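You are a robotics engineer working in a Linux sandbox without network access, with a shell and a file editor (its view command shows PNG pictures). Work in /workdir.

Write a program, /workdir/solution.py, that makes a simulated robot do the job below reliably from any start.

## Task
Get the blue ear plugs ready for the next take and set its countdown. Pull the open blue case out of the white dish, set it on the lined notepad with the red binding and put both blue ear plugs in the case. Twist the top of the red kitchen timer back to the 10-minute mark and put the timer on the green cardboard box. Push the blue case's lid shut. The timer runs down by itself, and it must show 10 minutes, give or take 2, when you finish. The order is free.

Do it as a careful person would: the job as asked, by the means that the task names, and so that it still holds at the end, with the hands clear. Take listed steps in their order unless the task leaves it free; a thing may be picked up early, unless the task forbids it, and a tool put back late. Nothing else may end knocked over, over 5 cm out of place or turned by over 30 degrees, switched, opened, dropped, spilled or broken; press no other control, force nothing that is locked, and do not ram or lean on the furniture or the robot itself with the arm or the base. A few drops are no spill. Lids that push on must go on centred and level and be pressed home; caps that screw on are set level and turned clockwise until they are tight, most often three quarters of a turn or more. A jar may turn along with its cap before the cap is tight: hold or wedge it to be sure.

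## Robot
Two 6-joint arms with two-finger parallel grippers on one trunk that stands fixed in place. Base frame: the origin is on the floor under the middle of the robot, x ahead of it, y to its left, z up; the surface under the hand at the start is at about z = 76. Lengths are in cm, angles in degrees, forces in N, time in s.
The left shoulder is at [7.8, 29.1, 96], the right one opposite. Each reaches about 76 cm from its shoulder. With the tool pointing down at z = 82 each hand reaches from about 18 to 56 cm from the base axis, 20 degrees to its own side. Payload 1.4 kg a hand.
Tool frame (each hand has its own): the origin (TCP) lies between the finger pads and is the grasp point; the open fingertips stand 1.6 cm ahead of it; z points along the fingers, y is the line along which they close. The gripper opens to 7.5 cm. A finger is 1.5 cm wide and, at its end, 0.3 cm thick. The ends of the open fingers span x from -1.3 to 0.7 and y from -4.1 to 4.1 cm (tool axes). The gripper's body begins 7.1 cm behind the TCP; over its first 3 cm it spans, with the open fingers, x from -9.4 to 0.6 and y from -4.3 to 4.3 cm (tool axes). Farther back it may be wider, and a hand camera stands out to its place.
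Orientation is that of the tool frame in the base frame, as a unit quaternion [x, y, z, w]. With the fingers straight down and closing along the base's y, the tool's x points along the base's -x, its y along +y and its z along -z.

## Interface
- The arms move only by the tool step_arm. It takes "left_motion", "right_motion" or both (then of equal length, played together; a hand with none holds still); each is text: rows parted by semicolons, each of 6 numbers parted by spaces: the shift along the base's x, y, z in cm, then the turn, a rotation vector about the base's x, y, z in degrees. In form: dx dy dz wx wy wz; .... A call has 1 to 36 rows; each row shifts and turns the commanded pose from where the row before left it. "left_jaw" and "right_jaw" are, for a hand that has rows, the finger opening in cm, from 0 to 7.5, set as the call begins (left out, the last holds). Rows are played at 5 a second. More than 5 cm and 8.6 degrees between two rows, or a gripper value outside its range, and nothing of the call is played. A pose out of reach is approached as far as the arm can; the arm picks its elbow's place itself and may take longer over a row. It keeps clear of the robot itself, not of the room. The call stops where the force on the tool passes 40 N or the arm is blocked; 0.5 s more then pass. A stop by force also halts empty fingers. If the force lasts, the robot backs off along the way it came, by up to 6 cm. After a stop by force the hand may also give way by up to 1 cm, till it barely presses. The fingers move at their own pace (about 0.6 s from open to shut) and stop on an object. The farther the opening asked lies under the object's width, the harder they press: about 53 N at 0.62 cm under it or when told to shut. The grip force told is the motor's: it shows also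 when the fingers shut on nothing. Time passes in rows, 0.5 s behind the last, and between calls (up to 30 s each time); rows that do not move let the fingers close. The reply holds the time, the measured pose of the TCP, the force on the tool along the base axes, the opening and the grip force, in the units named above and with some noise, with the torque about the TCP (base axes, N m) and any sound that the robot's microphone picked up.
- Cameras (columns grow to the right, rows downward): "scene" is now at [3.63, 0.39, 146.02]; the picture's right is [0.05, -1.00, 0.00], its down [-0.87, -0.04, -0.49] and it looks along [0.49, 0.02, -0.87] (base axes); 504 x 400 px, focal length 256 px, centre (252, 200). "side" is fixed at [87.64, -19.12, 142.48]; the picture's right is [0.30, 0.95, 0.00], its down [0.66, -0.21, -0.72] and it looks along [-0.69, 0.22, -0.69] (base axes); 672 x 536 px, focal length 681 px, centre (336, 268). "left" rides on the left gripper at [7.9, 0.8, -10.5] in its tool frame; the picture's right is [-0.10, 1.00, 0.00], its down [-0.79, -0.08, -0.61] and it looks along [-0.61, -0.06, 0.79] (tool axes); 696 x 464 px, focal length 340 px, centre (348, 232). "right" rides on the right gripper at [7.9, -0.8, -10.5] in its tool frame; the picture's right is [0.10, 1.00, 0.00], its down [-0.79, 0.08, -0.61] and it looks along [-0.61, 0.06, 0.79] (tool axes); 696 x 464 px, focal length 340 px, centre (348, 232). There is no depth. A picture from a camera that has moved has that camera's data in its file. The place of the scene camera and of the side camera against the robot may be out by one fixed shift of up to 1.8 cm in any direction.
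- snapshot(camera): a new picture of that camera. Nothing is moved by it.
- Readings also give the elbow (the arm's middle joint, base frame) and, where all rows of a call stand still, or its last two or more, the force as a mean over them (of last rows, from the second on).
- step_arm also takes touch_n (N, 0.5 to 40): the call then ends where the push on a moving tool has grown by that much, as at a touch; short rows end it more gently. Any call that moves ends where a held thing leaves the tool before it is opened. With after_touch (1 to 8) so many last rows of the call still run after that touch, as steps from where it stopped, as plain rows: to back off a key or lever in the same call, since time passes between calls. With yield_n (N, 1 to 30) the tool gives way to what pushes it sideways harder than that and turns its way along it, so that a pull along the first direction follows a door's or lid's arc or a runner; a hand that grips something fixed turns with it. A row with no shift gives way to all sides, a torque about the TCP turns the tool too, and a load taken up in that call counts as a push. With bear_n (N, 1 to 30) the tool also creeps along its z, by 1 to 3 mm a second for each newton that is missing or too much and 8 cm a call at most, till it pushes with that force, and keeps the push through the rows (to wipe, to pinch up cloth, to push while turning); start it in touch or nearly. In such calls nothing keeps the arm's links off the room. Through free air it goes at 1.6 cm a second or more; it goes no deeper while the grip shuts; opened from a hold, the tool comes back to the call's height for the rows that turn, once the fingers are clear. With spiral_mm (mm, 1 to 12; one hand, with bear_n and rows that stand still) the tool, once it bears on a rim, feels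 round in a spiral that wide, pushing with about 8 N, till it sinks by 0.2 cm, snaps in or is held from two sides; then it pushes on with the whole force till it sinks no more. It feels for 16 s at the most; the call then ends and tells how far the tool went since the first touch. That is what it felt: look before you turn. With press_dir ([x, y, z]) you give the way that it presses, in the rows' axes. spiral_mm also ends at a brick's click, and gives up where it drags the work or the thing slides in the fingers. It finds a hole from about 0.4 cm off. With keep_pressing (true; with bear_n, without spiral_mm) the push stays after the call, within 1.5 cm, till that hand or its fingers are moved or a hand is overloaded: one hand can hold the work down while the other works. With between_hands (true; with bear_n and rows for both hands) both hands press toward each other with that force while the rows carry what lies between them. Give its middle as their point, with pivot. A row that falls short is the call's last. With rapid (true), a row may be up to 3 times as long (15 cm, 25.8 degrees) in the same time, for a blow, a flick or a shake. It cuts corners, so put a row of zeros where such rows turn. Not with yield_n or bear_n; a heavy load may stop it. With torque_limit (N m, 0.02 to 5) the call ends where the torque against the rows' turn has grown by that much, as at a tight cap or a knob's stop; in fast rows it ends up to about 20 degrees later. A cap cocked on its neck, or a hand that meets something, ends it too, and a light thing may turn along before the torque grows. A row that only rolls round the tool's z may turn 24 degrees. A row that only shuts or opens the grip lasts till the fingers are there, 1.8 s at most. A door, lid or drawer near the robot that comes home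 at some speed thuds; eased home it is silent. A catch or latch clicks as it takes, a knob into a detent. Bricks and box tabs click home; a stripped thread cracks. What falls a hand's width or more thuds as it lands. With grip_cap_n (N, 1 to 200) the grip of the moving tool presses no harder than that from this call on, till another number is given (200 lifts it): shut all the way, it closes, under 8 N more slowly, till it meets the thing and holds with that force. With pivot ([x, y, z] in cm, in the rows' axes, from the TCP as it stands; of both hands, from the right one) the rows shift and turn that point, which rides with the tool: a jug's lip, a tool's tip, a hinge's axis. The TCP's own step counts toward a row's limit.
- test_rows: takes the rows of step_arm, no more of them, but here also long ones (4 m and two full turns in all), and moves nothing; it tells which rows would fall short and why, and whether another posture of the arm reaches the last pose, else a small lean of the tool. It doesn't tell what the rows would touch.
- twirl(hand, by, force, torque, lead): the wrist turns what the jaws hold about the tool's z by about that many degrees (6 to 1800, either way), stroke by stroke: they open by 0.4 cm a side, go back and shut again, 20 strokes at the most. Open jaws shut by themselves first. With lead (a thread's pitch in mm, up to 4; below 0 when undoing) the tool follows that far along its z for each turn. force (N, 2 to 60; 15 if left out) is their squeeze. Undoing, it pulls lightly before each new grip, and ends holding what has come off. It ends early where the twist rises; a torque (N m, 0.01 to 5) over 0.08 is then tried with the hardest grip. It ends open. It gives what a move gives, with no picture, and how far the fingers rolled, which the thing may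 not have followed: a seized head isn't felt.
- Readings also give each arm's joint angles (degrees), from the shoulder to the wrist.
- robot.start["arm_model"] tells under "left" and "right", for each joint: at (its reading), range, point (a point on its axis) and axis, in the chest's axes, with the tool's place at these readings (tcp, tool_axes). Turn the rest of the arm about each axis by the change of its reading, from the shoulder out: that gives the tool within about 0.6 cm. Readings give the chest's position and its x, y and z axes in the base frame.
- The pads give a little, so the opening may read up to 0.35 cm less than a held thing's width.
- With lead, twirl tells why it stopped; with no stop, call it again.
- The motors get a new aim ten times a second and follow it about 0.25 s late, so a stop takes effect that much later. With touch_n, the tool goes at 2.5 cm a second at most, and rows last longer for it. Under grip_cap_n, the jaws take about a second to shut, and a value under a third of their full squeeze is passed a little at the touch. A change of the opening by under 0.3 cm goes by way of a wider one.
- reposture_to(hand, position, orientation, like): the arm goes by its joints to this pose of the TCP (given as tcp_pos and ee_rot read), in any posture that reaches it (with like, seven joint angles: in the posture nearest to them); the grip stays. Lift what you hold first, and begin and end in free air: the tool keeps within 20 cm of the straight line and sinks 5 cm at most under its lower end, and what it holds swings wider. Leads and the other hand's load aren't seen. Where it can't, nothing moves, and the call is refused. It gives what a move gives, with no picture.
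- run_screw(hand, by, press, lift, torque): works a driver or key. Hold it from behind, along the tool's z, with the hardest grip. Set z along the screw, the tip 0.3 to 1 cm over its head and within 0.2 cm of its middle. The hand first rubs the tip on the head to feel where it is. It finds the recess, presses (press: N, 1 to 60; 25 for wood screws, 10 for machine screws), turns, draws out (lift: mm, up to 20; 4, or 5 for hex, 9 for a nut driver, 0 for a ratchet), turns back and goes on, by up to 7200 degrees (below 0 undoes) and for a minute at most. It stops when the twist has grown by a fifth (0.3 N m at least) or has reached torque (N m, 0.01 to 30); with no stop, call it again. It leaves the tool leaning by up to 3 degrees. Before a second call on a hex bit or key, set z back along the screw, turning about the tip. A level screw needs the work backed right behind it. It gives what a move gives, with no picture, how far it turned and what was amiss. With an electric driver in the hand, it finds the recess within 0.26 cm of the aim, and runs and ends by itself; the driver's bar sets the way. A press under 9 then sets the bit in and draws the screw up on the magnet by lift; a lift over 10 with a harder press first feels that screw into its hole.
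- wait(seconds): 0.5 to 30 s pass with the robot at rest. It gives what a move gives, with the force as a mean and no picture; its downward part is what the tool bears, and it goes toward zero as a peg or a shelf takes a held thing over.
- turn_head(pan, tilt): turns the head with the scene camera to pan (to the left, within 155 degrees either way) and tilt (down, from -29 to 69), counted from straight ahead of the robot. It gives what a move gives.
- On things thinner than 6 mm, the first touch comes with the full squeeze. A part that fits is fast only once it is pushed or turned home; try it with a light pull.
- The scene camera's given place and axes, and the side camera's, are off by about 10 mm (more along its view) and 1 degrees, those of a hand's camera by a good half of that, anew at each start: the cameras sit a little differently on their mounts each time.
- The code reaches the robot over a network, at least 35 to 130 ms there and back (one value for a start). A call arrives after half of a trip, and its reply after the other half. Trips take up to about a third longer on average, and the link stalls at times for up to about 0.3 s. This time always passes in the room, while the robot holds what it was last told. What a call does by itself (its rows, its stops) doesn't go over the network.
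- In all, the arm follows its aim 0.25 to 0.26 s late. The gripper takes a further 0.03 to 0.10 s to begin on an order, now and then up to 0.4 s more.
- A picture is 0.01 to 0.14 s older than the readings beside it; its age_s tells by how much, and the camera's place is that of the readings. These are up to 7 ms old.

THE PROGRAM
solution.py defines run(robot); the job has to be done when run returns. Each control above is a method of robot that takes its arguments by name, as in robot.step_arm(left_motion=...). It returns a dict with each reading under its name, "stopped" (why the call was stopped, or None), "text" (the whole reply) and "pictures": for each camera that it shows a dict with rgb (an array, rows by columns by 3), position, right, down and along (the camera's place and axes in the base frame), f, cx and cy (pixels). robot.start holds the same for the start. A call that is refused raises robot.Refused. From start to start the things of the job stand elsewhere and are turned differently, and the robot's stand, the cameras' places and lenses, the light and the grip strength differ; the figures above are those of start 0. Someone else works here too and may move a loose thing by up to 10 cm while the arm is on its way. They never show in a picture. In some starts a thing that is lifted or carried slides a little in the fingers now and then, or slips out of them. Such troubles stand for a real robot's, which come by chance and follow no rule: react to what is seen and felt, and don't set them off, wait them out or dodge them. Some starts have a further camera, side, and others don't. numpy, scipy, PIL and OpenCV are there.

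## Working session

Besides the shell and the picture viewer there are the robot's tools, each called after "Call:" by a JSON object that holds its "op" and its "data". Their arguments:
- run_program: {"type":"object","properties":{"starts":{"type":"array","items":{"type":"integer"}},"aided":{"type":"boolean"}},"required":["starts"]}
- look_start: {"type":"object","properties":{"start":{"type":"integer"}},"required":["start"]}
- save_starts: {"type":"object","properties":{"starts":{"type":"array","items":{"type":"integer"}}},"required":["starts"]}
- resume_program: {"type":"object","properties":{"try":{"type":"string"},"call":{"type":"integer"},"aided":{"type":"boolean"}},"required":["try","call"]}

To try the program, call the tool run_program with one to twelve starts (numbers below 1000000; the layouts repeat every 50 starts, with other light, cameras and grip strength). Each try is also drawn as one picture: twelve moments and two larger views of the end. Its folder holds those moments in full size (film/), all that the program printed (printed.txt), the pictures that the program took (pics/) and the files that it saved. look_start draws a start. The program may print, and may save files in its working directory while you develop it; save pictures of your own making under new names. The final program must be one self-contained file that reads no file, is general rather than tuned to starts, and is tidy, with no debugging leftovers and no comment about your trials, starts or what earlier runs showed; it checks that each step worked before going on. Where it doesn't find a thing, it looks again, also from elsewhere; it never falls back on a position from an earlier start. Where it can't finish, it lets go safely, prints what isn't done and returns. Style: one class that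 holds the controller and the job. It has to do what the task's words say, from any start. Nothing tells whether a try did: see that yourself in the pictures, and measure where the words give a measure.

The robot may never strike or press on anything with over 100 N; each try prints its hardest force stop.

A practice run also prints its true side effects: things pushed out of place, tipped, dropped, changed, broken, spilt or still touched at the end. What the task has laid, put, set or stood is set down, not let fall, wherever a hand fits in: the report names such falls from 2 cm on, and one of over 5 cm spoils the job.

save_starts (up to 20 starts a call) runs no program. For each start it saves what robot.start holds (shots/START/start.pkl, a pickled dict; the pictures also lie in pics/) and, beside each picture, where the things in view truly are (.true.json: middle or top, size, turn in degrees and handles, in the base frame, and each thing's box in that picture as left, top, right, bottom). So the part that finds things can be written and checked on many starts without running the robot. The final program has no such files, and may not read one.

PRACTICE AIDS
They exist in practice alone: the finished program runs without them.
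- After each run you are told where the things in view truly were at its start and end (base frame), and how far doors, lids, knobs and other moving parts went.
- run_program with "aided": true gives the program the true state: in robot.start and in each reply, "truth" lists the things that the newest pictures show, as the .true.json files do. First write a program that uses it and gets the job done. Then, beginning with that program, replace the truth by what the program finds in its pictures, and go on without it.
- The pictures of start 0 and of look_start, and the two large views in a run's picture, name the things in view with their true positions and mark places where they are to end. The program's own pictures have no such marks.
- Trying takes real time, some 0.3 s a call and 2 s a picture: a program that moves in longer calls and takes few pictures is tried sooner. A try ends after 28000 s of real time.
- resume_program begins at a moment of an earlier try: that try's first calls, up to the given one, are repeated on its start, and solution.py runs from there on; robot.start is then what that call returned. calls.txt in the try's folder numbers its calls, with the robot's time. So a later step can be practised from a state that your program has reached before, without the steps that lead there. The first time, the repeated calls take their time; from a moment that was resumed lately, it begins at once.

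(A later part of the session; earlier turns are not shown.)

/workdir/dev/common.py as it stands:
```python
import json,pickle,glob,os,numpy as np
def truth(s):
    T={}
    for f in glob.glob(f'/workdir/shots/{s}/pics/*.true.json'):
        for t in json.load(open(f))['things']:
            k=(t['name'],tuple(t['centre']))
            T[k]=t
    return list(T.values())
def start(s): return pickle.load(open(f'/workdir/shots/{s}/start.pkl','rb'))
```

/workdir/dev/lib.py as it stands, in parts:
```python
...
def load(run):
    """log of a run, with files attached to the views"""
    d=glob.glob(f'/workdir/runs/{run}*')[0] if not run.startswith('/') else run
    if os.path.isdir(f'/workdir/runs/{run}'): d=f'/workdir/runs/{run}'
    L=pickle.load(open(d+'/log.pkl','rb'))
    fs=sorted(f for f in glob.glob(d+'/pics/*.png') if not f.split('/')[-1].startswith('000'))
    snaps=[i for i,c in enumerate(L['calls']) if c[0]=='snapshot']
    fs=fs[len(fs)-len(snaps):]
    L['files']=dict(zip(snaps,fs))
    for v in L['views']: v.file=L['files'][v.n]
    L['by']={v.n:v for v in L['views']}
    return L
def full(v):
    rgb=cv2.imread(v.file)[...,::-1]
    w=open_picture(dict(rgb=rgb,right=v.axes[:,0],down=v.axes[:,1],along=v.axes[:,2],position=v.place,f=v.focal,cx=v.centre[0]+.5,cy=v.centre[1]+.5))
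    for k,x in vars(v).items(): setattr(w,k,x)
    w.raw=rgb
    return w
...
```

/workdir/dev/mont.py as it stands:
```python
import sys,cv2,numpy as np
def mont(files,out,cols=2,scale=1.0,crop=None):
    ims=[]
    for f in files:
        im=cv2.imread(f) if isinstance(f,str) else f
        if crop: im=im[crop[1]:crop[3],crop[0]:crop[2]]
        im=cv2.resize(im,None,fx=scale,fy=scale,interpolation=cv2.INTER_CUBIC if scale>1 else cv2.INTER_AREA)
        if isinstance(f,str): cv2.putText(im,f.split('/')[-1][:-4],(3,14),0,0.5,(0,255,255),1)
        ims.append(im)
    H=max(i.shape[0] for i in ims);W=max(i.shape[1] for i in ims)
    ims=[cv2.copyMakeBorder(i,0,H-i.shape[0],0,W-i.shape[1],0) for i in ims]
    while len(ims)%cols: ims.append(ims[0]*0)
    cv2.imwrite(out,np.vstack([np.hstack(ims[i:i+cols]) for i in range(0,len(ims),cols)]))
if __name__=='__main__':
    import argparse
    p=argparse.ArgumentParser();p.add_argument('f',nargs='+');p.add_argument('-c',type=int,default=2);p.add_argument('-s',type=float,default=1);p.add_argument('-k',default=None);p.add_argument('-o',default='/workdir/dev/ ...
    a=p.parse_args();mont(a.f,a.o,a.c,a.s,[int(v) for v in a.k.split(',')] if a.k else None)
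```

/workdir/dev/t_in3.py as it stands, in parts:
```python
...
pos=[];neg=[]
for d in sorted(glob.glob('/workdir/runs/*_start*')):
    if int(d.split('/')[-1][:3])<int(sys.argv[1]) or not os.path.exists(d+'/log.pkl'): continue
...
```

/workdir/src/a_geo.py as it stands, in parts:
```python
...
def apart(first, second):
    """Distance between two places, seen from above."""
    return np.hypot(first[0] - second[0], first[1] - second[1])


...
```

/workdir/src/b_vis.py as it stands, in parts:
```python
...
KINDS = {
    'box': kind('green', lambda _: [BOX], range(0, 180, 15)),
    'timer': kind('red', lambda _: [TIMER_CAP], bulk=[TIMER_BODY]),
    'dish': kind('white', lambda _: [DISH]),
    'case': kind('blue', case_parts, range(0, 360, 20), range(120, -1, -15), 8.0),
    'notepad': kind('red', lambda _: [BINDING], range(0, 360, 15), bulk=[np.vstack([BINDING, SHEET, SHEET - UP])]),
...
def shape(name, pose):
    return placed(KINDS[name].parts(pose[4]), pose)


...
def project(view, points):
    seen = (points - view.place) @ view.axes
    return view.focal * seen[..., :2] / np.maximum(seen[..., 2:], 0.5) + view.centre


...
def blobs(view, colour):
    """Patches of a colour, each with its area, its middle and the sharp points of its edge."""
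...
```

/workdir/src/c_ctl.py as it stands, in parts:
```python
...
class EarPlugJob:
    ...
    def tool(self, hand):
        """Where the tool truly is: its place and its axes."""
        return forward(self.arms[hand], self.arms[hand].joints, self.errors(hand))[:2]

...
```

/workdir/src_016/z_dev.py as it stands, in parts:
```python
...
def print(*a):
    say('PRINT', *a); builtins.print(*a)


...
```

Call:
{"op": "run_program", "data": {"starts": [4,7,28,39,1,2,3,5,6,8,9,10], "aided": true}}

```text
start 4: the program ran to its end; ended at 214 s after 161 calls; force stops 0; side effects: none; picture: runs/019_start4/film.png
truly, at the start (base frame, cm): ear plug case middle [60.0, 4.0, 77.6], turned -90.0 degrees; test log pad middle [44.8, -0.9, 76.3], turned 93.0 degrees; two-flange ear plug middle [41.1, 15.4, 76.5], turned 49.0 degrees; two-flange ear plug middle [32.1, -14.3, 76.6], turned 129.0 degrees; dial middle [46.0, -20.0, 80.8], turned to 104.2 degrees (shut 0.0, open 355.0); kitchen timer middle [46.0, -20.0, 77.7], turned -90.0 degrees; large ear plug box middle [69.9, -18.0, 77.3], turned -91.0 degrees; ear plug case lid middle [56.7, 4.0, 80.1], turned to 120.0 degrees (shut 0.0, open 170.0); drying dish middle [60.0, 4.0, 77.2], turned -90.0 degrees
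truly, at the end (base frame, cm): ear plug case middle [41.8, 0.8, 77.5], turned -123.0 degrees; test log pad middle [44.8, -0.9, 76.3], turned 93.0 degrees; two-flange ear plug middle [41.6, 0.1, 77.4], turned -16.0 degrees; two-flange ear plug middle [42.2, 1.3, 77.4], turned 148.0 degrees; dial middle [69.7, -18.0, 83.4], turned to 59.2 degrees (shut 0.0, open 355.0); kitchen timer middle [69.7, -18.0, 80.3], turned -89.0 degrees; large ear plug box middle [69.9, -18.0, 77.3], turned -91.0 degrees; ear plug case lid middle [41.9, 0.8, 78.7], turned to -0.0 degrees (shut 0.0, open 170.0); mobile phone middle [55.3, -55.5, 108.4], turned -112.0 degrees; table tripod middle [60.1, -47.8, 94.2], turned -90.0 degrees; pocket camera middle [60.0, -50.1, 109.4], turned -112.0 degrees; camera head middle [60.3, -49.6, 114.6], turned to -0.0 degrees (shut -45.0, open 45.0); camera swivel arm middle [60.6, -48.5, 114.3], turned to -0.0 degrees (shut -90.0, open 90.0); demonstration ear block middle [56.5, 58.4, 78.1], turned -90.0 degrees
truly, parts that move: dial turns from 0 (shut) to 355 (open) degrees: 104.2 at the start, 59.2 to 104.2 on the way, 59.2 at the end; ear plug case lid turns from 0 (shut) to 170 (open) degrees: 120 at the start, -0 to 120.2 on the way, -0 at the end; camera head turns from -45 (shut) to 45 (open) degrees: -0 at the start, -0 to -0 on the way, -0 at the end; camera swivel arm turns from -90 (shut) to 90 (open) degrees: -0 at the start, -0 to -0 on the way, -0 at the end; ear plug case lid turns from 0 (shut) to 170 (open) degrees: 120 at the start, 120 to 120 on the way, 120 at the end; ear plug case lid turns from 0 (shut) to 170 (open) degrees: 26 at the start, 26 to 26 on the way, 26 at the end; right mouse button slides from 0 (shut) to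 1 (open) mm: -0 at the start, -0 to -0 on the way, -0 at the end; ear plug case lid turns from 0 (shut) to 170 (open) degrees: 120 at the start, 120 to 120 on the way, 120 at the end
Done; the timer shows 9.9 minutes.

start 7: the program ran to its end; ended at 270 s after 174 calls; force stops 0; side effects: none; picture: runs/019_start7/film.png
truly, at the start (base frame, cm): ear plug case middle [53.7, 17.0, 77.6], turned -45.0 degrees; test log pad middle [35.2, 12.6, 76.3], turned 114.0 degrees; two-flange ear plug middle [42.7, -3.3, 76.6], turned 158.0 degrees; two-flange ear plug middle [35.5, -13.1, 76.6], turned 2.0 degrees; dial middle [60.8, -9.9, 80.8], turned to 104.1 degrees (shut 0.0, open 355.0); kitchen timer middle [60.8, -9.9, 77.7], turned -45.0 degrees; large ear plug box middle [64.9, 1.7, 77.3], turned -147.0 degrees; ear plug case lid middle [51.4, 14.7, 80.1], turned to 120.0 degrees (shut 0.0, open 170.0); demonstration ear block middle [12.8, 53.0, 78.1], turned -45.0 degrees
truly, at the end (base frame, cm): ear plug case middle [35.1, 12.4, 77.5], turned -123.0 degrees; test log pad middle [35.2, 12.6, 76.3], turned 114.0 degrees; two-flange ear plug middle [34.4, 11.9, 77.4], turned 134.0 degrees; two-flange ear plug middle [35.2, 12.5, 77.4], turned -34.0 degrees; dial middle [66.4, 1.3, 83.4], turned to 74.6 degrees (shut 0.0, open 355.0); kitchen timer middle [66.4, 1.3, 80.3], turned -11.0 degrees; large ear plug box middle [65.0, 1.7, 77.3], turned -147.0 degrees; ear plug case lid middle [35.1, 12.3, 78.7], turned to -0.0 degrees (shut 0.0, open 170.0); drying dish middle [53.7, 17.0, 77.2], turned -45.0 degrees; computer mouse middle [90.2, 5.2, 77.7], turned -96.0 degrees; camera cable middle [95.1, -8.3, 89.2]; table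 tripod middle [90.4, -19.5, 94.2], turned -45.0 degrees; pen button middle [100.0, 17.3, 76.5], slid to -0.0 (shut 0.0, open 0.5); ear plug case lid middle [84.1, 36.5, 78.8], turned to 26.0 degrees (shut 0.0, open 170.0); ear plug case middle [84.3, 36.7, 76.8], turned -28.0 degrees; pocket camera middle [92.0, -21.2, 109.4], turned -67.0 degrees
truly, parts that move: dial turns from 0 (shut) to 355 (open) degrees: 104.1 at the start, 73.7 to 104.1 on the way, 74.6 at the end; ear plug case lid turns from 0 (shut) to 170 (open) degrees: 120 at the start, -0 to 120.2 on the way, -0 at the end; ear plug case lid turns from 0 (shut) to 170 (open) degrees: 120 at the start, 120 to 120 on the way, 120 at the end; ear plug case lid turns from 0 (shut) to 170 (open) degrees: 26 at the start, 26 to 26 on the way, 26 at the end; right mouse button slides from 0 (shut) to 1 (open) mm: -0 at the start, -0 to -0 on the way, -0 at the end; left mouse button slides from 0 (shut) to 1 (open) mm: -0 at the start, -0 to -0 on the way, -0 at the end; mouse wheel turns from 0 (shut) to 360 (open) degrees: -0 at the start, -0 to -0 on the way, -0 at the end; ear plug case lid turns from 0 (shut) to 170 (open) degrees: 120 at the start, 120 to 120 on the way, 120 at the end
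Setback: the timer is not to be seen where it was
Setback: the timer is no longer where it was
Setback: there is no way to look at the timer
Setback: there is no way to look at the timer
Setback: there is no way to look at the timer
Setback: there is no way to look at the timer
Setback: there is no way to look at the timer
Setback: the timer is not to be seen where it was
Not done: the timer is not set

start 28: the program ran to its end; ended at 427 s after 272 calls; force stops 0; side effects: none; picture: runs/019_start28/film.png
truly, at the start (base frame, cm): ear plug case middle [60.0, 9.0, 77.6], turned -90.0 degrees; test log pad middle [42.7, 14.7, 76.3], turned -174.0 degrees; two-flange ear plug middle [32.9, 14.9, 76.6], turned -22.0 degrees; two-flange ear plug middle [43.6, -5.3, 76.6], turned 36.0 degrees; dial middle [46.0, -15.0, 80.8], turned to 104.2 degrees (shut 0.0, open 355.0); kitchen timer middle [46.0, -15.0, 77.7], turned -90.0 degrees; large ear plug box middle [63.2, -13.4, 77.3], turned 103.0 degrees; ear plug case lid middle [56.7, 9.0, 80.1], turned to 120.0 degrees (shut 0.0, open 170.0); drying dish middle [60.0, 9.0, 77.2], turned -90.0 degrees
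truly, at the end (base frame, cm): ear plug case middle [43.0, 14.6, 77.5], turned -113.0 degrees; test log pad middle [42.7, 14.7, 76.3], turned -174.0 degrees; two-flange ear plug middle [42.5, 14.0, 77.4], turned -37.0 degrees; two-flange ear plug middle [43.3, 14.9, 77.4], turned 163.0 degrees; dial middle [54.2, -9.7, 80.8], turned to 36.0 degrees (shut 0.0, open 355.0); kitchen timer middle [54.2, -9.7, 77.7], turned -87.0 degrees; large ear plug box middle [63.2, -13.4, 77.3], turned 103.0 degrees; ear plug case lid middle [43.1, 14.6, 78.7], turned to -0.0 degrees (shut 0.0, open 170.0); mobile phone middle [55.3, -50.5, 108.4], turned -112.0 degrees; table tripod middle [60.1, -42.8, 94.2], turned -90.0 degrees; pocket camera middle [60.0, -45.1, 109.4], turned -112.0 degrees; camera head middle [60.3, -44.6, 114.6], turned to -0.0 degrees (shut -45.0, open 45.0); camera swivel arm middle [60.6, -43.5, 114.3], turned to -0.0 degrees (shut -90.0, open 90.0); demonstration ear block middle [56.5, 63.4, 78.1], turned -90.0 degrees
truly, parts that move: dial turns from 0 (shut) to 355 (open) degrees: 104.2 at the start, 36 to 104.2 on the way, 36 at the end; ear plug case lid turns from 0 (shut) to 170 (open) degrees: 120 at the start, -0 to 120.4 on the way, -0 at the end; camera swivel arm turns from -90 (shut) to 90 (open) degrees: -0 at the start, -0 to -0 on the way, -0 at the end; camera head turns from -45 (shut) to 45 (open) degrees: -0 at the start, -0 to -0 on the way, -0 at the end; ear plug case lid turns from 0 (shut) to 170 (open) degrees: 120 at the start, 120 to 120 on the way, 120 at the end; ear plug case lid turns from 0 (shut) to 170 (open) degrees: 26 at the start, 26 to 26 on the way, 26 at the end; right mouse button slides from 0 (shut) to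 1 (open) mm: -0 at the start, -0 to -0 on the way, -0 at the end; ear plug case lid turns from 0 (shut) to 170 (open) degrees: 120 at the start, 120 to 120 on the way, 120 at the end
Setback: the fingers missed the timer
Setback: the fingers missed the timer
Setback: the timer is not to be seen where it was
Setback: the timer is not to be seen where it was
Setback: the timer is not to be seen where it was
Setback: the timer is not to be seen where it was
Setback: the timer is not to be seen where it was
Setback: the timer is not to be seen where it was
Setback: the fingers missed the timer
Setback: the fingers missed the timer
Setback: the fingers missed the timer
Setback: the fingers missed the timer
Setback: the fingers missed the timer
Not done: the timer is not set; the timer is not on the box

start 39: the program ran to its end; ended at 246 s after 178 calls; force stops 0; side effects: none; picture: runs/019_start39/film.png
truly, at the start (base frame, cm): ear plug case middle [55.0, 9.0, 77.6], turned -90.0 degrees; test log pad middle [38.3, 3.7, 76.3], turned -171.0 degrees; two-flange ear plug middle [25.6, 4.1, 76.6], turned -131.0 degrees; two-flange ear plug middle [20.1, 5.9, 76.6], turned -17.0 degrees; dial middle [41.0, -15.0, 80.8], turned to 104.0 degrees (shut 0.0, open 355.0); kitchen timer middle [41.0, -15.0, 77.7], turned -90.0 degrees; large ear plug box middle [57.1, -11.5, 77.3], turned 141.0 degrees; ear plug case lid middle [51.7, 9.0, 80.1], turned to 120.0 degrees (shut 0.0, open 170.0); demonstration ear block middle [51.5, 63.4, 78.1], turned -90.0 degrees; drying dish middle [55.0, 9.0, 77.2], turned -90.0 degrees
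truly, at the end (base frame, cm): ear plug case middle [38.3, 3.8, 77.5], turned -125.0 degrees; test log pad middle [38.3, 3.7, 76.3], turned -171.0 degrees; two-flange ear plug middle [38.5, 4.2, 77.4], turned 142.0 degrees; two-flange ear plug middle [37.8, 3.2, 77.4], turned -39.0 degrees; dial middle [56.7, -11.7, 83.4], turned to 59.1 degrees (shut 0.0, open 355.0); kitchen timer middle [56.7, -11.7, 80.3], turned -80.0 degrees; large ear plug box middle [57.1, -11.5, 77.3], turned 141.0 degrees; ear plug case lid middle [38.3, 3.7, 78.7], turned to -0.0 degrees (shut 0.0, open 170.0); mobile phone middle [50.3, -50.5, 108.4], turned -112.0 degrees; table tripod middle [55.1, -42.8, 94.2], turned -90.0 degrees; pocket camera middle [55.0, -45.1, 109.4], turned -112.0 degrees; small camera plug middle [57.7, -46.2, 105.9], turned -112.0 degrees; camera head middle [55.3, -44.6, 114.6], turned to -0.0 degrees (shut -45.0, open 45.0); camera swivel arm middle [55.6, -43.5, 114.3], turned to -0.0 degrees (shut -90.0, open 90.0); demonstration ear block middle [51.5, 63.4, 78.1], turned -90.0 degrees; camera cable middle [66.4, -38.1, 89.2]
truly, parts that move: dial turns from 0 (shut) to 355 (open) degrees: 104 at the start, 59.1 to 104 on the way, 59.1 at the end; ear plug case lid turns from 0 (shut) to 170 (open) degrees: 120 at the start, -0 to 122.9 on the way, -0 at the end; camera swivel arm turns from -90 (shut) to 90 (open) degrees: -0 at the start, -0 to -0 on the way, -0 at the end; camera head turns from -45 (shut) to 45 (open) degrees: -0 at the start, -0 to -0 on the way, -0 at the end; ear plug case lid turns from 0 (shut) to 170 (open) degrees: 120 at the start, 120 to 120 on the way, 120 at the end; ear plug case lid turns from 0 (shut) to 170 (open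) degrees: 26 at the start, 26 to 26 on the way, 26 at the end; ear plug case lid turns from 0 (shut) to 170 (open) degrees: 120 at the start, 120 to 120 on the way, 120 at the end; right mouse button slides from 0 (shut) to 1 (open) mm: -0 at the start, -0 to -0 on the way, -0 at the end
Setback: the plug is no longer where it was
Setback: the timer is not to be seen where it was
Done; the timer shows 9.8 minutes.

start 1: the program ran to its end; ended at 201 s after 157 calls; force stops 0; side effects: none; picture: runs/019_start1/film.png
truly, at the start (base frame, cm): ear plug case middle [55.0, 9.0, 77.6], turned -90.0 degrees; test log pad middle [38.7, 2.8, 76.3], turned 9.0 degrees; two-flange ear plug middle [33.9, 13.7, 76.6], turned -7.0 degrees; two-flange ear plug middle [26.4, 4.1, 76.6], turned 50.0 degrees; dial middle [41.0, -15.0, 80.8], turned to 104.2 degrees (shut 0.0, open 355.0); kitchen timer middle [41.0, -15.0, 77.7], turned -90.0 degrees; large ear plug box middle [58.6, -7.1, 77.3], turned 148.0 degrees; ear plug case lid middle [51.7, 9.0, 80.1], turned to 120.0 degrees (shut 0.0, open 170.0); drying dish middle [55.0, 9.0, 77.2], turned -90.0 degrees; table tripod middle [55.1, -42.8, 94.2], turned -90.0 degrees
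truly, at the end (base frame, cm): ear plug case middle [38.7, 2.5, 77.5], turned -131.0 degrees; test log pad middle [38.7, 2.8, 76.3], turned 9.0 degrees; two-flange ear plug middle [39.1, 3.1, 77.4], turned -26.0 degrees; two-flange ear plug middle [38.3, 2.1, 77.4], turned 126.0 degrees; dial middle [58.4, -7.2, 83.4], turned to 58.7 degrees (shut 0.0, open 355.0); kitchen timer middle [58.4, -7.2, 80.3], turned -80.0 degrees; large ear plug box middle [58.6, -7.1, 77.3], turned 148.0 degrees; ear plug case lid middle [38.7, 2.4, 78.7], turned to -0.0 degrees (shut 0.0, open 170.0); mobile phone middle [50.3, -50.5, 108.4], turned -112.0 degrees; table tripod middle [55.1, -42.8, 94.2], turned -90.0 degrees; pocket camera middle [55.0, -45.1, 109.4], turned -112.0 degrees; camera head middle [55.3, -44.6, 114.6], turned to -0.0 degrees (shut -45.0, open 45.0); camera swivel arm middle [55.6, -43.5, 114.3], turned to -0.0 degrees (shut -90.0, open 90.0); demonstration ear block middle [51.5, 63.4, 78.1], turned -90.0 degrees; camera cable middle [66.4, -38.1, 89.2]
truly, parts that move: dial turns from 0 (shut) to 355 (open) degrees: 104.2 at the start, 58.7 to 104.2 on the way, 58.7 at the end; ear plug case lid turns from 0 (shut) to 170 (open) degrees: 120 at the start, -0 to 120.2 on the way, -0 at the end; right mouse button slides from 0 (shut) to 1 (open) mm: -0 at the start, -0 to -0 on the way, -0 at the end; mouse wheel turns from 0 (shut) to 360 (open) degrees: -0 at the start, -0 to -0 on the way, -0 at the end; left mouse button slides from 0 (shut) to 1 (open) mm: -0 at the start, -0 to -0 on the way, -0 at the end; camera head turns from -45 (shut) to 45 (open) degrees: -0 at the start, -0 to -0 on the way, -0 at the end; camera swivel arm turns from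 -90 (shut) to 90 (open) degrees: -0 at the start, -0 to -0 on the way, -0 at the end; ear plug case lid turns from 0 (shut) to 170 (open) degrees: 120 at the start, 120 to 120 on the way, 120 at the end
Done; the timer shows 9.7 minutes.

start 2: the program ran to its end; ended at 199 s after 157 calls; force stops 0; side effects: none; picture: runs/019_start2/film.png
truly, at the start (base frame, cm): ear plug case middle [55.0, 4.0, 77.6], turned -90.0 degrees; test log pad middle [41.7, 0.3, 76.3], turned 1.0 degrees; two-flange ear plug middle [39.0, 13.4, 76.6], turned 24.0 degrees; two-flange ear plug middle [28.6, -9.3, 76.6], turned 51.0 degrees; dial middle [41.0, -20.0, 80.8], turned to 104.2 degrees (shut 0.0, open 355.0); kitchen timer middle [41.0, -20.0, 77.7], turned -90.0 degrees; large ear plug box middle [51.4, -30.1, 77.3], turned 47.0 degrees; ear plug case lid middle [51.7, 4.0, 80.1], turned to 120.0 degrees (shut 0.0, open 170.0); table tripod middle [55.1, -47.7, 94.2], turned -90.0 degrees; drying dish middle [55.0, 4.0, 77.2], turned -90.0 degrees; pocket camera middle [55.0, -50.1, 109.4], turned -112.0 degrees; camera swivel arm middle [55.6, -48.5, 114.3], turned to -0.0 degrees (shut -90.0, open 90.0); camera cable middle [66.4, -43.1, 89.2]; camera head middle [55.3, -49.5, 114.6], turned to -0.0 degrees (shut -45.0, open 45.0); mobile phone middle [50.3, -55.4, 108.4], turned -112.0 degrees; right mouse button middle [69.8, -30.4, 78.5], slid to -0.0 (shut 0.0, open 0.1)
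truly, at the end (base frame, cm): ear plug case middle [40.7, 3.2, 77.5], turned -122.0 degrees; test log pad middle [41.7, 0.3, 76.3], turned 1.0 degrees; two-flange ear plug middle [40.2, 2.6, 77.4], turned -41.0 degrees; two-flange ear plug middle [40.9, 3.7, 77.4], turned -42.0 degrees; dial middle [51.2, -30.2, 83.4], turned to 59.5 degrees (shut 0.0, open 355.0); kitchen timer middle [51.2, -30.2, 80.3], turned -100.0 degrees; large ear plug box middle [51.4, -30.1, 77.3], turned 47.0 degrees; ear plug case lid middle [40.8, 3.1, 78.7], turned to -0.0 degrees (shut 0.0, open 170.0); mobile phone middle [50.3, -55.4, 108.4], turned -112.0 degrees; table tripod middle [55.1, -47.7, 94.2], turned -90.0 degrees; pocket camera middle [55.0, -50.1, 109.4], turned -112.0 degrees; camera head middle [55.3, -49.5, 114.6], turned to -0.0 degrees (shut -45.0, open 45.0); camera swivel arm middle [55.6, -48.5, 114.3], turned to -0.0 degrees (shut -90.0, open 90.0); demonstration ear block middle [51.5, 58.4, 78.1], turned -90.0 degrees; camera cable middle [66.4, -43.1, 89.2]
truly, parts that move: dial turns from 0 (shut) to 355 (open) degrees: 104.2 at the start, 59.5 to 104.2 on the way, 59.5 at the end; ear plug case lid turns from 0 (shut) to 170 (open) degrees: 120 at the start, -0 to 120.4 on the way, -0 at the end; camera swivel arm turns from -90 (shut) to 90 (open) degrees: -0 at the start, -0 to -0 on the way, -0 at the end; camera head turns from -45 (shut) to 45 (open) degrees: -0 at the start, -0 to -0 on the way, -0 at the end; right mouse button slides from 0 (shut) to 1 (open) mm: -0 at the start, -0 to -0 on the way, -0 at the end; mouse wheel turns from 0 (shut) to 360 (open) degrees: -0 at the start, -0 to -0 on the way, -0 at the end; ear plug case lid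 turns from 0 (shut) to 170 (open) degrees: 120 at the start, 120 to 120 on the way, 120 at the end; ear plug case lid turns from 0 (shut) to 170 (open) degrees: 26 at the start, 26 to 26 on the way, 26 at the end
Done; the timer shows 10.0 minutes.

start 3: the program ran to its end; ended at 313 s after 206 calls; force stops 0; side effects: none; picture: runs/019_start3/film.png
truly, at the start (base frame, cm): ear plug case middle [55.0, 14.0, 77.6], turned -90.0 degrees; test log pad middle [40.1, 2.4, 76.3], turned -87.0 degrees; two-flange ear plug middle [35.6, 22.0, 76.5], turned -85.0 degrees; two-flange ear plug middle [28.7, -7.5, 76.6], turned -10.0 degrees; dial middle [41.0, -10.0, 80.8], turned to 104.2 degrees (shut 0.0, open 355.0); kitchen timer middle [41.0, -10.0, 77.7], turned -90.0 degrees; large ear plug box middle [66.4, -6.9, 77.3], turned -84.0 degrees; ear plug case lid middle [51.7, 14.0, 80.1], turned to 120.0 degrees (shut 0.0, open 170.0); drying dish middle [55.0, 14.0, 77.2], turned -90.0 degrees; table tripod middle [55.1, -37.8, 94.2], turned -90.0 degrees; pocket camera middle [55.0, -40.1, 109.4], turned -112.0 degrees; camera swivel arm middle [55.6, -38.5, 114.3], turned to -0.0 degrees (shut -90.0, open 90.0); mobile phone middle [50.3, -45.5, 108.4], turned -112.0 degrees; camera head middle [55.3, -39.6, 114.6], turned to -0.0 degrees (shut -45.0, open 45.0); camera cable middle [66.4, -33.1, 89.2]; right mouse button middle [69.8, -20.4, 78.5], slid to -0.0 (shut 0.0, open 0.1)
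truly, at the end (base frame, cm): ear plug case middle [41.0, 2.4, 77.5], turned -123.0 degrees; test log pad middle [40.1, 2.4, 76.3], turned -87.0 degrees; two-flange ear plug middle [40.4, 1.8, 77.4], turned -48.0 degrees; two-flange ear plug middle [41.0, 2.7, 77.4], turned -39.0 degrees; dial middle [66.6, -6.7, 83.4], turned to 54.8 degrees (shut 0.0, open 355.0); kitchen timer middle [66.6, -6.7, 80.3], turned -90.0 degrees; large ear plug box middle [66.5, -6.9, 77.3], turned -84.0 degrees; ear plug case lid middle [41.1, 2.4, 78.7], turned to -0.0 degrees (shut 0.0, open 170.0); mobile phone middle [50.3, -45.5, 108.4], turned -112.0 degrees; table tripod middle [55.1, -37.8, 94.2], turned -90.0 degrees; pocket camera middle [55.0, -40.1, 109.4], turned -112.0 degrees; camera head middle [55.3, -39.6, 114.6], turned to -0.0 degrees (shut -45.0, open 45.0); camera swivel arm middle [55.6, -38.5, 114.3], turned to -0.0 degrees (shut -90.0, open 90.0); demonstration ear block middle [51.5, 68.4, 78.1], turned -90.0 degrees; camera cable middle [66.4, -33.1, 89.2]
truly, parts that move: dial turns from 0 (shut) to 355 (open) degrees: 104.2 at the start, 54.8 to 104.2 on the way, 54.8 at the end; ear plug case lid turns from 0 (shut) to 170 (open) degrees: 120 at the start, -0 to 120.3 on the way, -0 at the end; camera swivel arm turns from -90 (shut) to 90 (open) degrees: -0 at the start, -0 to -0 on the way, -0 at the end; camera head turns from -45 (shut) to 45 (open) degrees: -0 at the start, -0 to -0 on the way, -0 at the end; right mouse button slides from 0 (shut) to 1 (open) mm: -0 at the start, -0 to -0 on the way, -0 at the end; ear plug case lid turns from 0 (shut) to 170 (open) degrees: 120 at the start, 120 to 120 on the way, 120 at the end; ear plug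 case lid turns from 0 (shut) to 170 (open) degrees: 26 at the start, 26 to 26 on the way, 26 at the end; ear plug case lid turns from 0 (shut) to 170 (open) degrees: 120 at the start, 120 to 120 on the way, 120 at the end
Setback: the timer is not to be seen where it was
Setback: the timer is not to be seen where it was
Setback: the timer is not to be seen where it was
Setback: the timer is not to be seen where it was
Setback: the timer is not to be seen where it was
Setback: the timer is not to be seen where it was
Done; the timer shows 9.2 minutes.

start 5: the program ran to its end; ended at 234 s after 185 calls; force stops 0; side effects: none; picture: runs/019_start5/film.png
truly, at the start (base frame, cm): ear plug case middle [55.0, 9.0, 77.6], turned -90.0 degrees; test log pad middle [39.8, 12.7, 76.3], turned 92.0 degrees; two-flange ear plug middle [23.8, 15.9, 76.6], turned 104.0 degrees; two-flange ear plug middle [39.1, -7.6, 76.6], turned 105.0 degrees; dial middle [41.0, -15.0, 80.8], turned to 104.1 degrees (shut 0.0, open 355.0); kitchen timer middle [41.0, -15.0, 77.7], turned -90.0 degrees; large ear plug box middle [55.1, -25.0, 77.3], turned -32.0 degrees; ear plug case lid middle [51.7, 9.0, 80.1], turned to 120.0 degrees (shut 0.0, open 170.0); demonstration ear block middle [51.5, 63.4, 78.1], turned -90.0 degrees; drying dish middle [55.0, 9.0, 77.2], turned -90.0 degrees; table tripod middle [55.1, -42.8, 94.2], turned -90.0 degrees; pocket camera middle [55.0, -45.1, 109.4], turned -112.0 degrees; camera swivel arm middle [55.6, -43.5, 114.3], turned to -0.0 degrees (shut -90.0, open 90.0); camera head middle [55.3, -44.6, 114.6], turned to -0.0 degrees (shut -45.0, open 45.0); mobile phone middle [50.3, -50.5, 108.4], turned -112.0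 degrees; camera cable middle [66.4, -38.1, 89.2]
truly, at the end (base frame, cm): ear plug case middle [40.0, 12.7, 77.5], turned -102.0 degrees; test log pad middle [39.8, 12.7, 76.3], turned 92.0 degrees; two-flange ear plug middle [40.0, 11.8, 77.4], turned 179.0 degrees; two-flange ear plug middle [39.8, 13.1, 77.4], turned 156.0 degrees; dial middle [54.9, -25.0, 83.4], turned to 55.0 degrees (shut 0.0, open 355.0); kitchen timer middle [54.9, -25.0, 80.3], turned -66.0 degrees; large ear plug box middle [55.1, -25.0, 77.3], turned -32.0 degrees; ear plug case lid middle [40.1, 12.7, 78.7], turned to -0.0 degrees (shut 0.0, open 170.0); mobile phone middle [50.3, -50.5, 108.4], turned -112.0 degrees; table tripod middle [55.1, -42.8, 94.2], turned -90.0 degrees; pocket camera middle [55.0, -45.1, 109.4], turned -112.0 degrees; camera head middle [55.3, -44.6, 114.6], turned to -0.0 degrees (shut -45.0, open 45.0); camera swivel arm middle [55.6, -43.5, 114.3], turned to -0.0 degrees (shut -90.0, open 90.0); demonstration ear block middle [51.5, 63.4, 78.1], turned -90.0 degrees; camera cable middle [66.4, -38.1, 89.2]
truly, parts that move: dial turns from 0 (shut) to 355 (open) degrees: 104.1 at the start, 55 to 104.1 on the way, 55 at the end; ear plug case lid turns from 0 (shut) to 170 (open) degrees: 120 at the start, -0 to 120.2 on the way, -0 at the end; camera swivel arm turns from -90 (shut) to 90 (open) degrees: -0 at the start, -0 to -0 on the way, -0 at the end; camera head turns from -45 (shut) to 45 (open) degrees: -0 at the start, -0 to -0 on the way, -0 at the end; right mouse button slides from 0 (shut) to 1 (open) mm: -0 at the start, -0 to -0 on the way, -0 at the end; ear plug case lid turns from 0 (shut) to 170 (open) degrees: 120 at the start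, 120 to 120 on the way, 120 at the end; ear plug case lid turns from 0 (shut) to 170 (open) degrees: 26 at the start, 26 to 26 on the way, 26 at the end; ear plug case lid turns from 0 (shut) to 170 (open) degrees: 120 at the start, 120 to 120 on the way, 120 at the end
Setback: the right hand did not get there: stopped in row 9 (right hand): the held thing left the tool; the commanded pose is now the measured one
Setback: the timer is not to be seen where it was
Done; the timer shows 9.2 minutes.

start 6: the program ran to its end; ended at 202 s after 162 calls; force stops 0; side effects: none; picture: runs/019_start6/film.png
truly, at the start (base frame, cm): ear plug case middle [55.0, 9.0, 77.6], turned -90.0 degrees; test log pad middle [35.3, 17.5, 76.3], turned 85.0 degrees; two-flange ear plug middle [32.4, -3.1, 76.6], turned -94.0 degrees; two-flange ear plug middle [26.5, -7.3, 76.6], turned 30.0 degrees; dial middle [41.0, -15.0, 80.8], turned to 104.2 degrees (shut 0.0, open 355.0); kitchen timer middle [41.0, -15.0, 77.7], turned -90.0 degrees; large ear plug box middle [58.9, -7.3, 77.3], turned -32.0 degrees; ear plug case lid middle [51.7, 9.0, 80.1], turned to 120.0 degrees (shut 0.0, open 170.0); drying dish middle [55.0, 9.0, 77.2], turned -90.0 degrees; table tripod middle [55.1, -42.8, 94.2], turned -90.0 degrees; pocket camera middle [55.0, -45.1, 109.4], turned -112.0 degrees; camera swivel arm middle [55.6, -43.5, 114.3], turned to -0.0 degrees (shut -90.0, open 90.0); camera record button middle [56.7, -45.0, 107.6], slid to -0.0 (shut 0.0, open 0.1); camera head middle [55.3, -44.6, 114.6], turned to -0.0 degrees (shut -45.0, open 45.0); camera power button middle [56.2, -46.3, 107.6], slid to -0.0 (shut 0.0, open 0.1); mobile phone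 middle [50.3, -50.5, 108.4], turned -112.0 degrees
truly, at the end (base frame, cm): ear plug case middle [35.9, 17.2, 77.5], turned -115.0 degrees; test log pad middle [35.3, 17.5, 76.3], turned 85.0 degrees; two-flange ear plug middle [36.3, 17.3, 77.4], turned -38.0 degrees; two-flange ear plug middle [35.6, 16.4, 77.4], turned -23.0 degrees; dial middle [58.4, -7.5, 83.4], turned to 59.3 degrees (shut 0.0, open 355.0); kitchen timer middle [58.4, -7.5, 80.3], turned -79.0 degrees; large ear plug box middle [58.9, -7.3, 77.3], turned -32.0 degrees; ear plug case lid middle [35.9, 17.2, 78.7], turned to -0.0 degrees (shut 0.0, open 170.0); mobile phone middle [50.3, -50.5, 108.4], turned -112.0 degrees; table tripod middle [55.1, -42.8, 94.2], turned -90.0 degrees; pocket camera middle [55.0, -45.1, 109.4], turned -112.0 degrees; camera power button middle [56.2, -46.3, 107.6], slid to -0.0 (shut 0.0, open 0.1); camera record button middle [56.7, -45.0, 107.6], slid to -0.0 (shut 0.0, open 0.1); small camera plug middle [57.7, -46.2, 105.9], turned -112.0 degrees; camera head middle [55.3, -44.6, 114.6], turned to -0.0 degrees (shut -45.0, open 45.0); camera swivel arm middle [55.6, -43.5, 114.3], turned to -0.0 degrees (shut -90.0, open 90.0)
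truly, parts that move: dial turns from 0 (shut) to 355 (open) degrees: 104.2 at the start, 59.3 to 104.2 on the way, 59.3 at the end; ear plug case lid turns from 0 (shut) to 170 (open) degrees: 120 at the start, -0 to 120.4 on the way, -0 at the end; camera swivel arm turns from -90 (shut) to 90 (open) degrees: -0 at the start, -0 to -0 on the way, -0 at the end; camera record button slides from 0 (shut) to 1 (open) mm: -0 at the start, -0 to -0 on the way, -0 at the end; camera head turns from -45 (shut) to 45 (open) degrees: -0 at the start, -0 to -0 on the way, -0 at the end; camera power button slides from 0 (shut) to 1 (open) mm: -0 at the start, -0 to -0 on the way, -0 at the end; right mouse button slides from 0 (shut) to 1 (open) mm: -0 at the start, -0 to -0 on the way, -0 at the end; mouse wheel turns from 0 (shut) to 360 (open) degrees: -0 at the start, -0 to -0 on the way, -0 at the end
Done; the timer shows 9.9 minutes.

start 8: the program ran to its end; ended at 212 s after 157 calls; force stops 0; side effects: none; picture: runs/019_start8/film.png
truly, at the start (base frame, cm): ear plug case middle [50.0, 9.0, 77.6], turned -90.0 degrees; test log pad middle [34.4, 9.6, 76.3], turned 165.0 degrees; two-flange ear plug middle [23.8, 12.5, 76.6], turned -159.0 degrees; two-flange ear plug middle [20.7, -11.5, 76.6], turned -138.0 degrees; dial middle [36.0, -15.0, 80.8], turned to 104.2 degrees (shut 0.0, open 355.0); kitchen timer middle [36.0, -15.0, 77.7], turned -90.0 degrees; large ear plug box middle [53.8, -14.1, 77.3], turned 151.0 degrees; ear plug case lid middle [46.7, 9.0, 80.1], turned to 120.0 degrees (shut 0.0, open 170.0); drying dish middle [50.0, 9.0, 77.2], turned -90.0 degrees; table tripod middle [50.1, -42.8, 94.2], turned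 -90.0 degrees; pocket camera middle [50.0, -45.1, 109.4], turned -112.0 degrees; camera swivel arm middle [50.6, -43.5, 114.3], turned to -0.0 degrees (shut -90.0, open 90.0); mobile phone middle [45.3, -50.5, 108.4], turned -112.0 degrees; camera cable middle [61.4, -38.1, 89.2]; right mouse button middle [64.8, -25.4, 78.5], slid to -0.0 (shut 0.0, open 0.1); mouse wheel middle [65.5, -26.6, 78.4], turned to -0.0 degrees (shut 0.0, open 360.0)
truly, at the end (base frame, cm): ear plug case middle [34.4, 9.4, 77.5], turned -118.0 degrees; test log pad middle [34.4, 9.6, 76.3], turned 165.0 degrees; two-flange ear plug middle [34.5, 9.8, 77.4], turned 143.0 degrees; two-flange ear plug middle [34.2, 8.7, 77.4], turned 156.0 degrees; dial middle [53.8, -14.2, 83.4], turned to 59.6 degrees (shut 0.0, open 355.0); kitchen timer middle [53.8, -14.2, 80.3], turned -80.0 degrees; large ear plug box middle [53.8, -14.1, 77.3], turned 151.0 degrees; ear plug case lid middle [34.5, 9.4, 78.7], turned to -0.0 degrees (shut 0.0, open 170.0); mobile phone middle [45.3, -50.5, 108.4], turned -112.0 degrees; table tripod middle [50.1, -42.8, 94.2], turned -90.0 degrees; pocket camera middle [50.0, -45.1, 109.4], turned -112.0 degrees; camera head middle [50.3, -44.6, 114.6], turned to -0.0 degrees (shut -45.0, open 45.0); camera swivel arm middle [50.6, -43.5, 114.3], turned to -0.0 degrees (shut -90.0, open 90.0); demonstration ear block middle [46.5, 63.4, 78.1], turned -90.0 degrees; camera cable middle [61.4, -38.1, 89.2]; laptop lid middle [70.3, -49.8, 96.6], turned to 113.5 degrees (shut 0.0, open 135.0)
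truly, parts that move: dial turns from 0 (shut) to 355 (open) degrees: 104.2 at the start, 59.6 to 104.2 on the way, 59.6 at the end; ear plug case lid turns from 0 (shut) to 170 (open) degrees: 120 at the start, -0 to 120.3 on the way, -0 at the end; camera swivel arm turns from -90 (shut) to 90 (open) degrees: -0 at the start, -0 to -0 on the way, -0 at the end; right mouse button slides from 0 (shut) to 1 (open) mm: -0 at the start, -0 to -0 on the way, -0 at the end; mouse wheel turns from 0 (shut) to 360 (open) degrees: -0 at the start, -0 to -0 on the way, -0 at the end; laptop lid turns from 0 (shut) to 135 (open) degrees: 113.5 at the start, 113.5 to 113.5 on the way, 113.5 at the end; camera head turns from -45 (shut) to 45 (open) degrees: -0 at the start, -0 to -0 on the way, -0 at the end; ear plug case lid turns from 0 (shut) to 170 (open) degrees: 120 at the start, 120 to 120 on the way, 120 at the end
Done; the timer shows 10.1 minutes.

start 9: the program ran to its end; ended at 197 s after 147 calls; force stops 0; side effects: none; picture: runs/019_start9/film.png
truly, at the start (base frame, cm): ear plug case middle [60.0, 4.0, 77.6], turned -90.0 degrees; test log pad middle [42.6, -5.7, 76.3], turned 4.0 degrees; two-flange ear plug middle [37.7, 5.9, 76.6], turned -114.0 degrees; two-flange ear plug middle [33.5, -9.7, 76.6], turned -180.0 degrees; dial middle [46.0, -20.0, 80.8], turned to 104.2 degrees (shut 0.0, open 355.0); kitchen timer middle [46.0, -20.0, 77.7], turned -90.0 degrees; large ear plug box middle [60.6, -14.3, 77.3], turned -94.0 degrees; ear plug case lid middle [56.7, 4.0, 80.1], turned to 120.0 degrees (shut 0.0, open 170.0); drying dish middle [60.0, 4.0, 77.2], turned -90.0 degrees
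truly, at the end (base frame, cm): ear plug case middle [40.9, -3.3, 77.5], turned -127.0 degrees; test log pad middle [42.6, -5.8, 76.3], turned 5.0 degrees; two-flange ear plug middle [40.4, -4.0, 77.4], turned 145.0 degrees; two-flange ear plug middle [41.2, -3.0, 77.4], turned 143.0 degrees; dial middle [60.0, -14.5, 83.4], turned to 59.6 degrees (shut 0.0, open 355.0); kitchen timer middle [60.0, -14.5, 80.3], turned -80.0 degrees; large ear plug box middle [60.7, -14.3, 77.3], turned -94.0 degrees; ear plug case lid middle [41.0, -3.4, 78.7], turned to -0.0 degrees (shut 0.0, open 170.0); mobile phone middle [55.3, -55.5, 108.4], turned -112.0 degrees; table tripod middle [60.1, -47.8, 94.2], turned -90.0 degrees; pocket camera middle [60.0, -50.1, 109.4], turned -112.0 degrees; camera head middle [60.3, -49.6, 114.6], turned to -0.0 degrees (shut -45.0, open 45.0); camera swivel arm middle [60.6, -48.5, 114.3], turned to -0.0 degrees (shut -90.0, open 90.0); demonstration ear block middle [56.5, 58.4, 78.1], turned -90.0 degrees
truly, parts that move: dial turns from 0 (shut) to 355 (open) degrees: 104.2 at the start, 59.6 to 104.2 on the way, 59.6 at the end; ear plug case lid turns from 0 (shut) to 170 (open) degrees: 120 at the start, -0 to 120.2 on the way, -0 at the end; camera swivel arm turns from -90 (shut) to 90 (open) degrees: -0 at the start, -0 to -0 on the way, -0 at the end; camera head turns from -45 (shut) to 45 (open) degrees: -0 at the start, -0 to -0 on the way, -0 at the end; ear plug case lid turns from 0 (shut) to 170 (open) degrees: 120 at the start, 120 to 120 on the way, 120 at the end; ear plug case lid turns from 0 (shut) to 170 (open) degrees: 26 at the start, 26 to 26 on the way, 26 at the end; right mouse button slides from 0 (shut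) to 1 (open) mm: -0 at the start, -0 to -0 on the way, -0 at the end; ear plug case lid turns from 0 (shut) to 170 (open) degrees: 120 at the start, 120 to 120 on the way, 120 at the end
Done; the timer shows 10.0 minutes.

start 10: the program ran to its end; ended at 191 s after 162 calls; force stops 0; side effects: none; picture: runs/019_start10/film.png
truly, at the start (base frame, cm): ear plug case middle [55.0, 14.0, 77.6], turned -90.0 degrees; test log pad middle [29.9, 18.6, 76.3], turned -11.0 degrees; two-flange ear plug middle [39.9, 23.8, 76.6], turned 19.0 degrees; two-flange ear plug middle [28.8, 5.1, 76.6], turned 165.0 degrees; dial middle [41.0, -10.0, 80.8], turned to 104.2 degrees (shut 0.0, open 355.0); kitchen timer middle [41.0, -10.0, 77.7], turned -90.0 degrees; large ear plug box middle [57.6, -21.6, 77.3], turned -73.0 degrees; ear plug case lid middle [51.7, 14.0, 80.1], turned to 120.0 degrees (shut 0.0, open 170.0); drying dish middle [55.0, 14.0, 77.2], turned -90.0 degrees; table tripod middle [55.1, -37.7, 94.2], turned -90.0 degrees
truly, at the end (base frame, cm): ear plug case middle [31.8, 18.3, 77.5], turned -115.0 degrees; test log pad middle [29.9, 18.6, 76.3], turned -11.0 degrees; two-flange ear plug middle [32.0, 18.0, 77.4], turned -27.0 degrees; two-flange ear plug middle [31.8, 19.2, 77.4], turned 173.0 degrees; dial middle [57.4, -21.9, 83.4], turned to 59.1 degrees (shut 0.0, open 355.0); kitchen timer middle [57.4, -21.9, 80.3], turned -88.0 degrees; large ear plug box middle [57.6, -21.6, 77.3], turned -73.0 degrees; ear plug case lid middle [31.8, 18.3, 78.7], turned to -0.0 degrees (shut 0.0, open 170.0); mobile phone middle [50.3, -45.4, 108.4], turned -112.0 degrees; table tripod middle [55.1, -37.7, 94.2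], turned -90.0 degrees; pocket camera middle [55.0, -40.1, 109.4], turned -112.0 degrees; camera power button middle [56.2, -41.3, 107.6], slid to -0.0 (shut 0.0, open 0.1); camera record button middle [56.7, -40.0, 107.6], slid to -0.0 (shut 0.0, open 0.1); small camera plug middle [57.7, -41.2, 105.9], turned -112.0 degrees; camera head middle [55.3, -39.5, 114.6], turned to -0.0 degrees (shut -45.0, open 45.0); camera swivel arm middle [55.6, -38.5, 114.3], turned to -0.0 degrees (shut -90.0, open 90.0)
truly, parts that move: dial turns from 0 (shut) to 355 (open) degrees: 104.2 at the start, 59.1 to 104.2 on the way, 59.1 at the end; ear plug case lid turns from 0 (shut) to 170 (open) degrees: 120 at the start, -0 to 120.2 on the way, -0 at the end; camera record button slides from 0 (shut) to 1 (open) mm: -0 at the start, -0 to -0 on the way, -0 at the end; camera swivel arm turns from -90 (shut) to 90 (open) degrees: -0 at the start, -0 to -0 on the way, -0 at the end; camera power button slides from 0 (shut) to 1 (open) mm: -0 at the start, -0 to -0 on the way, -0 at the end; camera head turns from -45 (shut) to 45 (open) degrees: -0 at the start, -0 to -0 on the way, -0 at the end; right mouse button slides from 0 (shut) to 1 (open) mm: -0 at the start, -0 to -0 on the way, -0 at the end; mouse wheel turns from 0 (shut) to 360 (open) degrees: -0 at the start, -0 to -0 on the way, -0 at the end
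Setback: the timer is no longer where it was
Done; the timer shows 9.9 minutes.
```

```bash
cd /workdir/dev; cat > miss.py <<'E'
from lib import *
# miss.py name first_run : close views in which the thing was not found
name=sys.argv[1]; ims=[]; tot=0; miss=[]
for d in sorted(glob.glob('/workdir/runs/*_start*')):
    if int(d.split('/')[-1][:3])<int(sys.argv[2]) or not os.path.exists(d+'/log.pkl'): continue
    L=load(d); k=0
    for v in L['views']:
        if v.camera=='scene' or not hasattr(v,'found') or name not in v.est or (v.load and v.load.name==name): continue
        if apart(v.tool[0],v.est[name])>7: continue
        tot+=1
        if name not in v.found:
            miss.append((d.split('/')[-1][4:],v.n)); k+=1
            if k>2: continue
            w=full(v); im=w.raw[...,::-1].copy()
            for b in blobs(w,KINDS[name].colour):
                for p in b.edge: cv2.circle(im,tuple(np.round(p).astype(int).tolist()),1,(0,255,0),-1)
            c=np.clip(project(v,np.vstack(shape(name,v.est[name])).mean(0)).astype(int),[150,110],[546,354]); im=im[c[1]-110:c[1]+110,c[0]-150:c[0]+150].copy()
            cv2.putText(im,'%s #%d'%miss[-1],(3,14),0,0.5,(0,255,255),1); ims.append(im)
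print(tot,len(miss)); mont(ims[:12],'m.png',4)
E
python3 miss.py timer 19
```

```text
150 16
```

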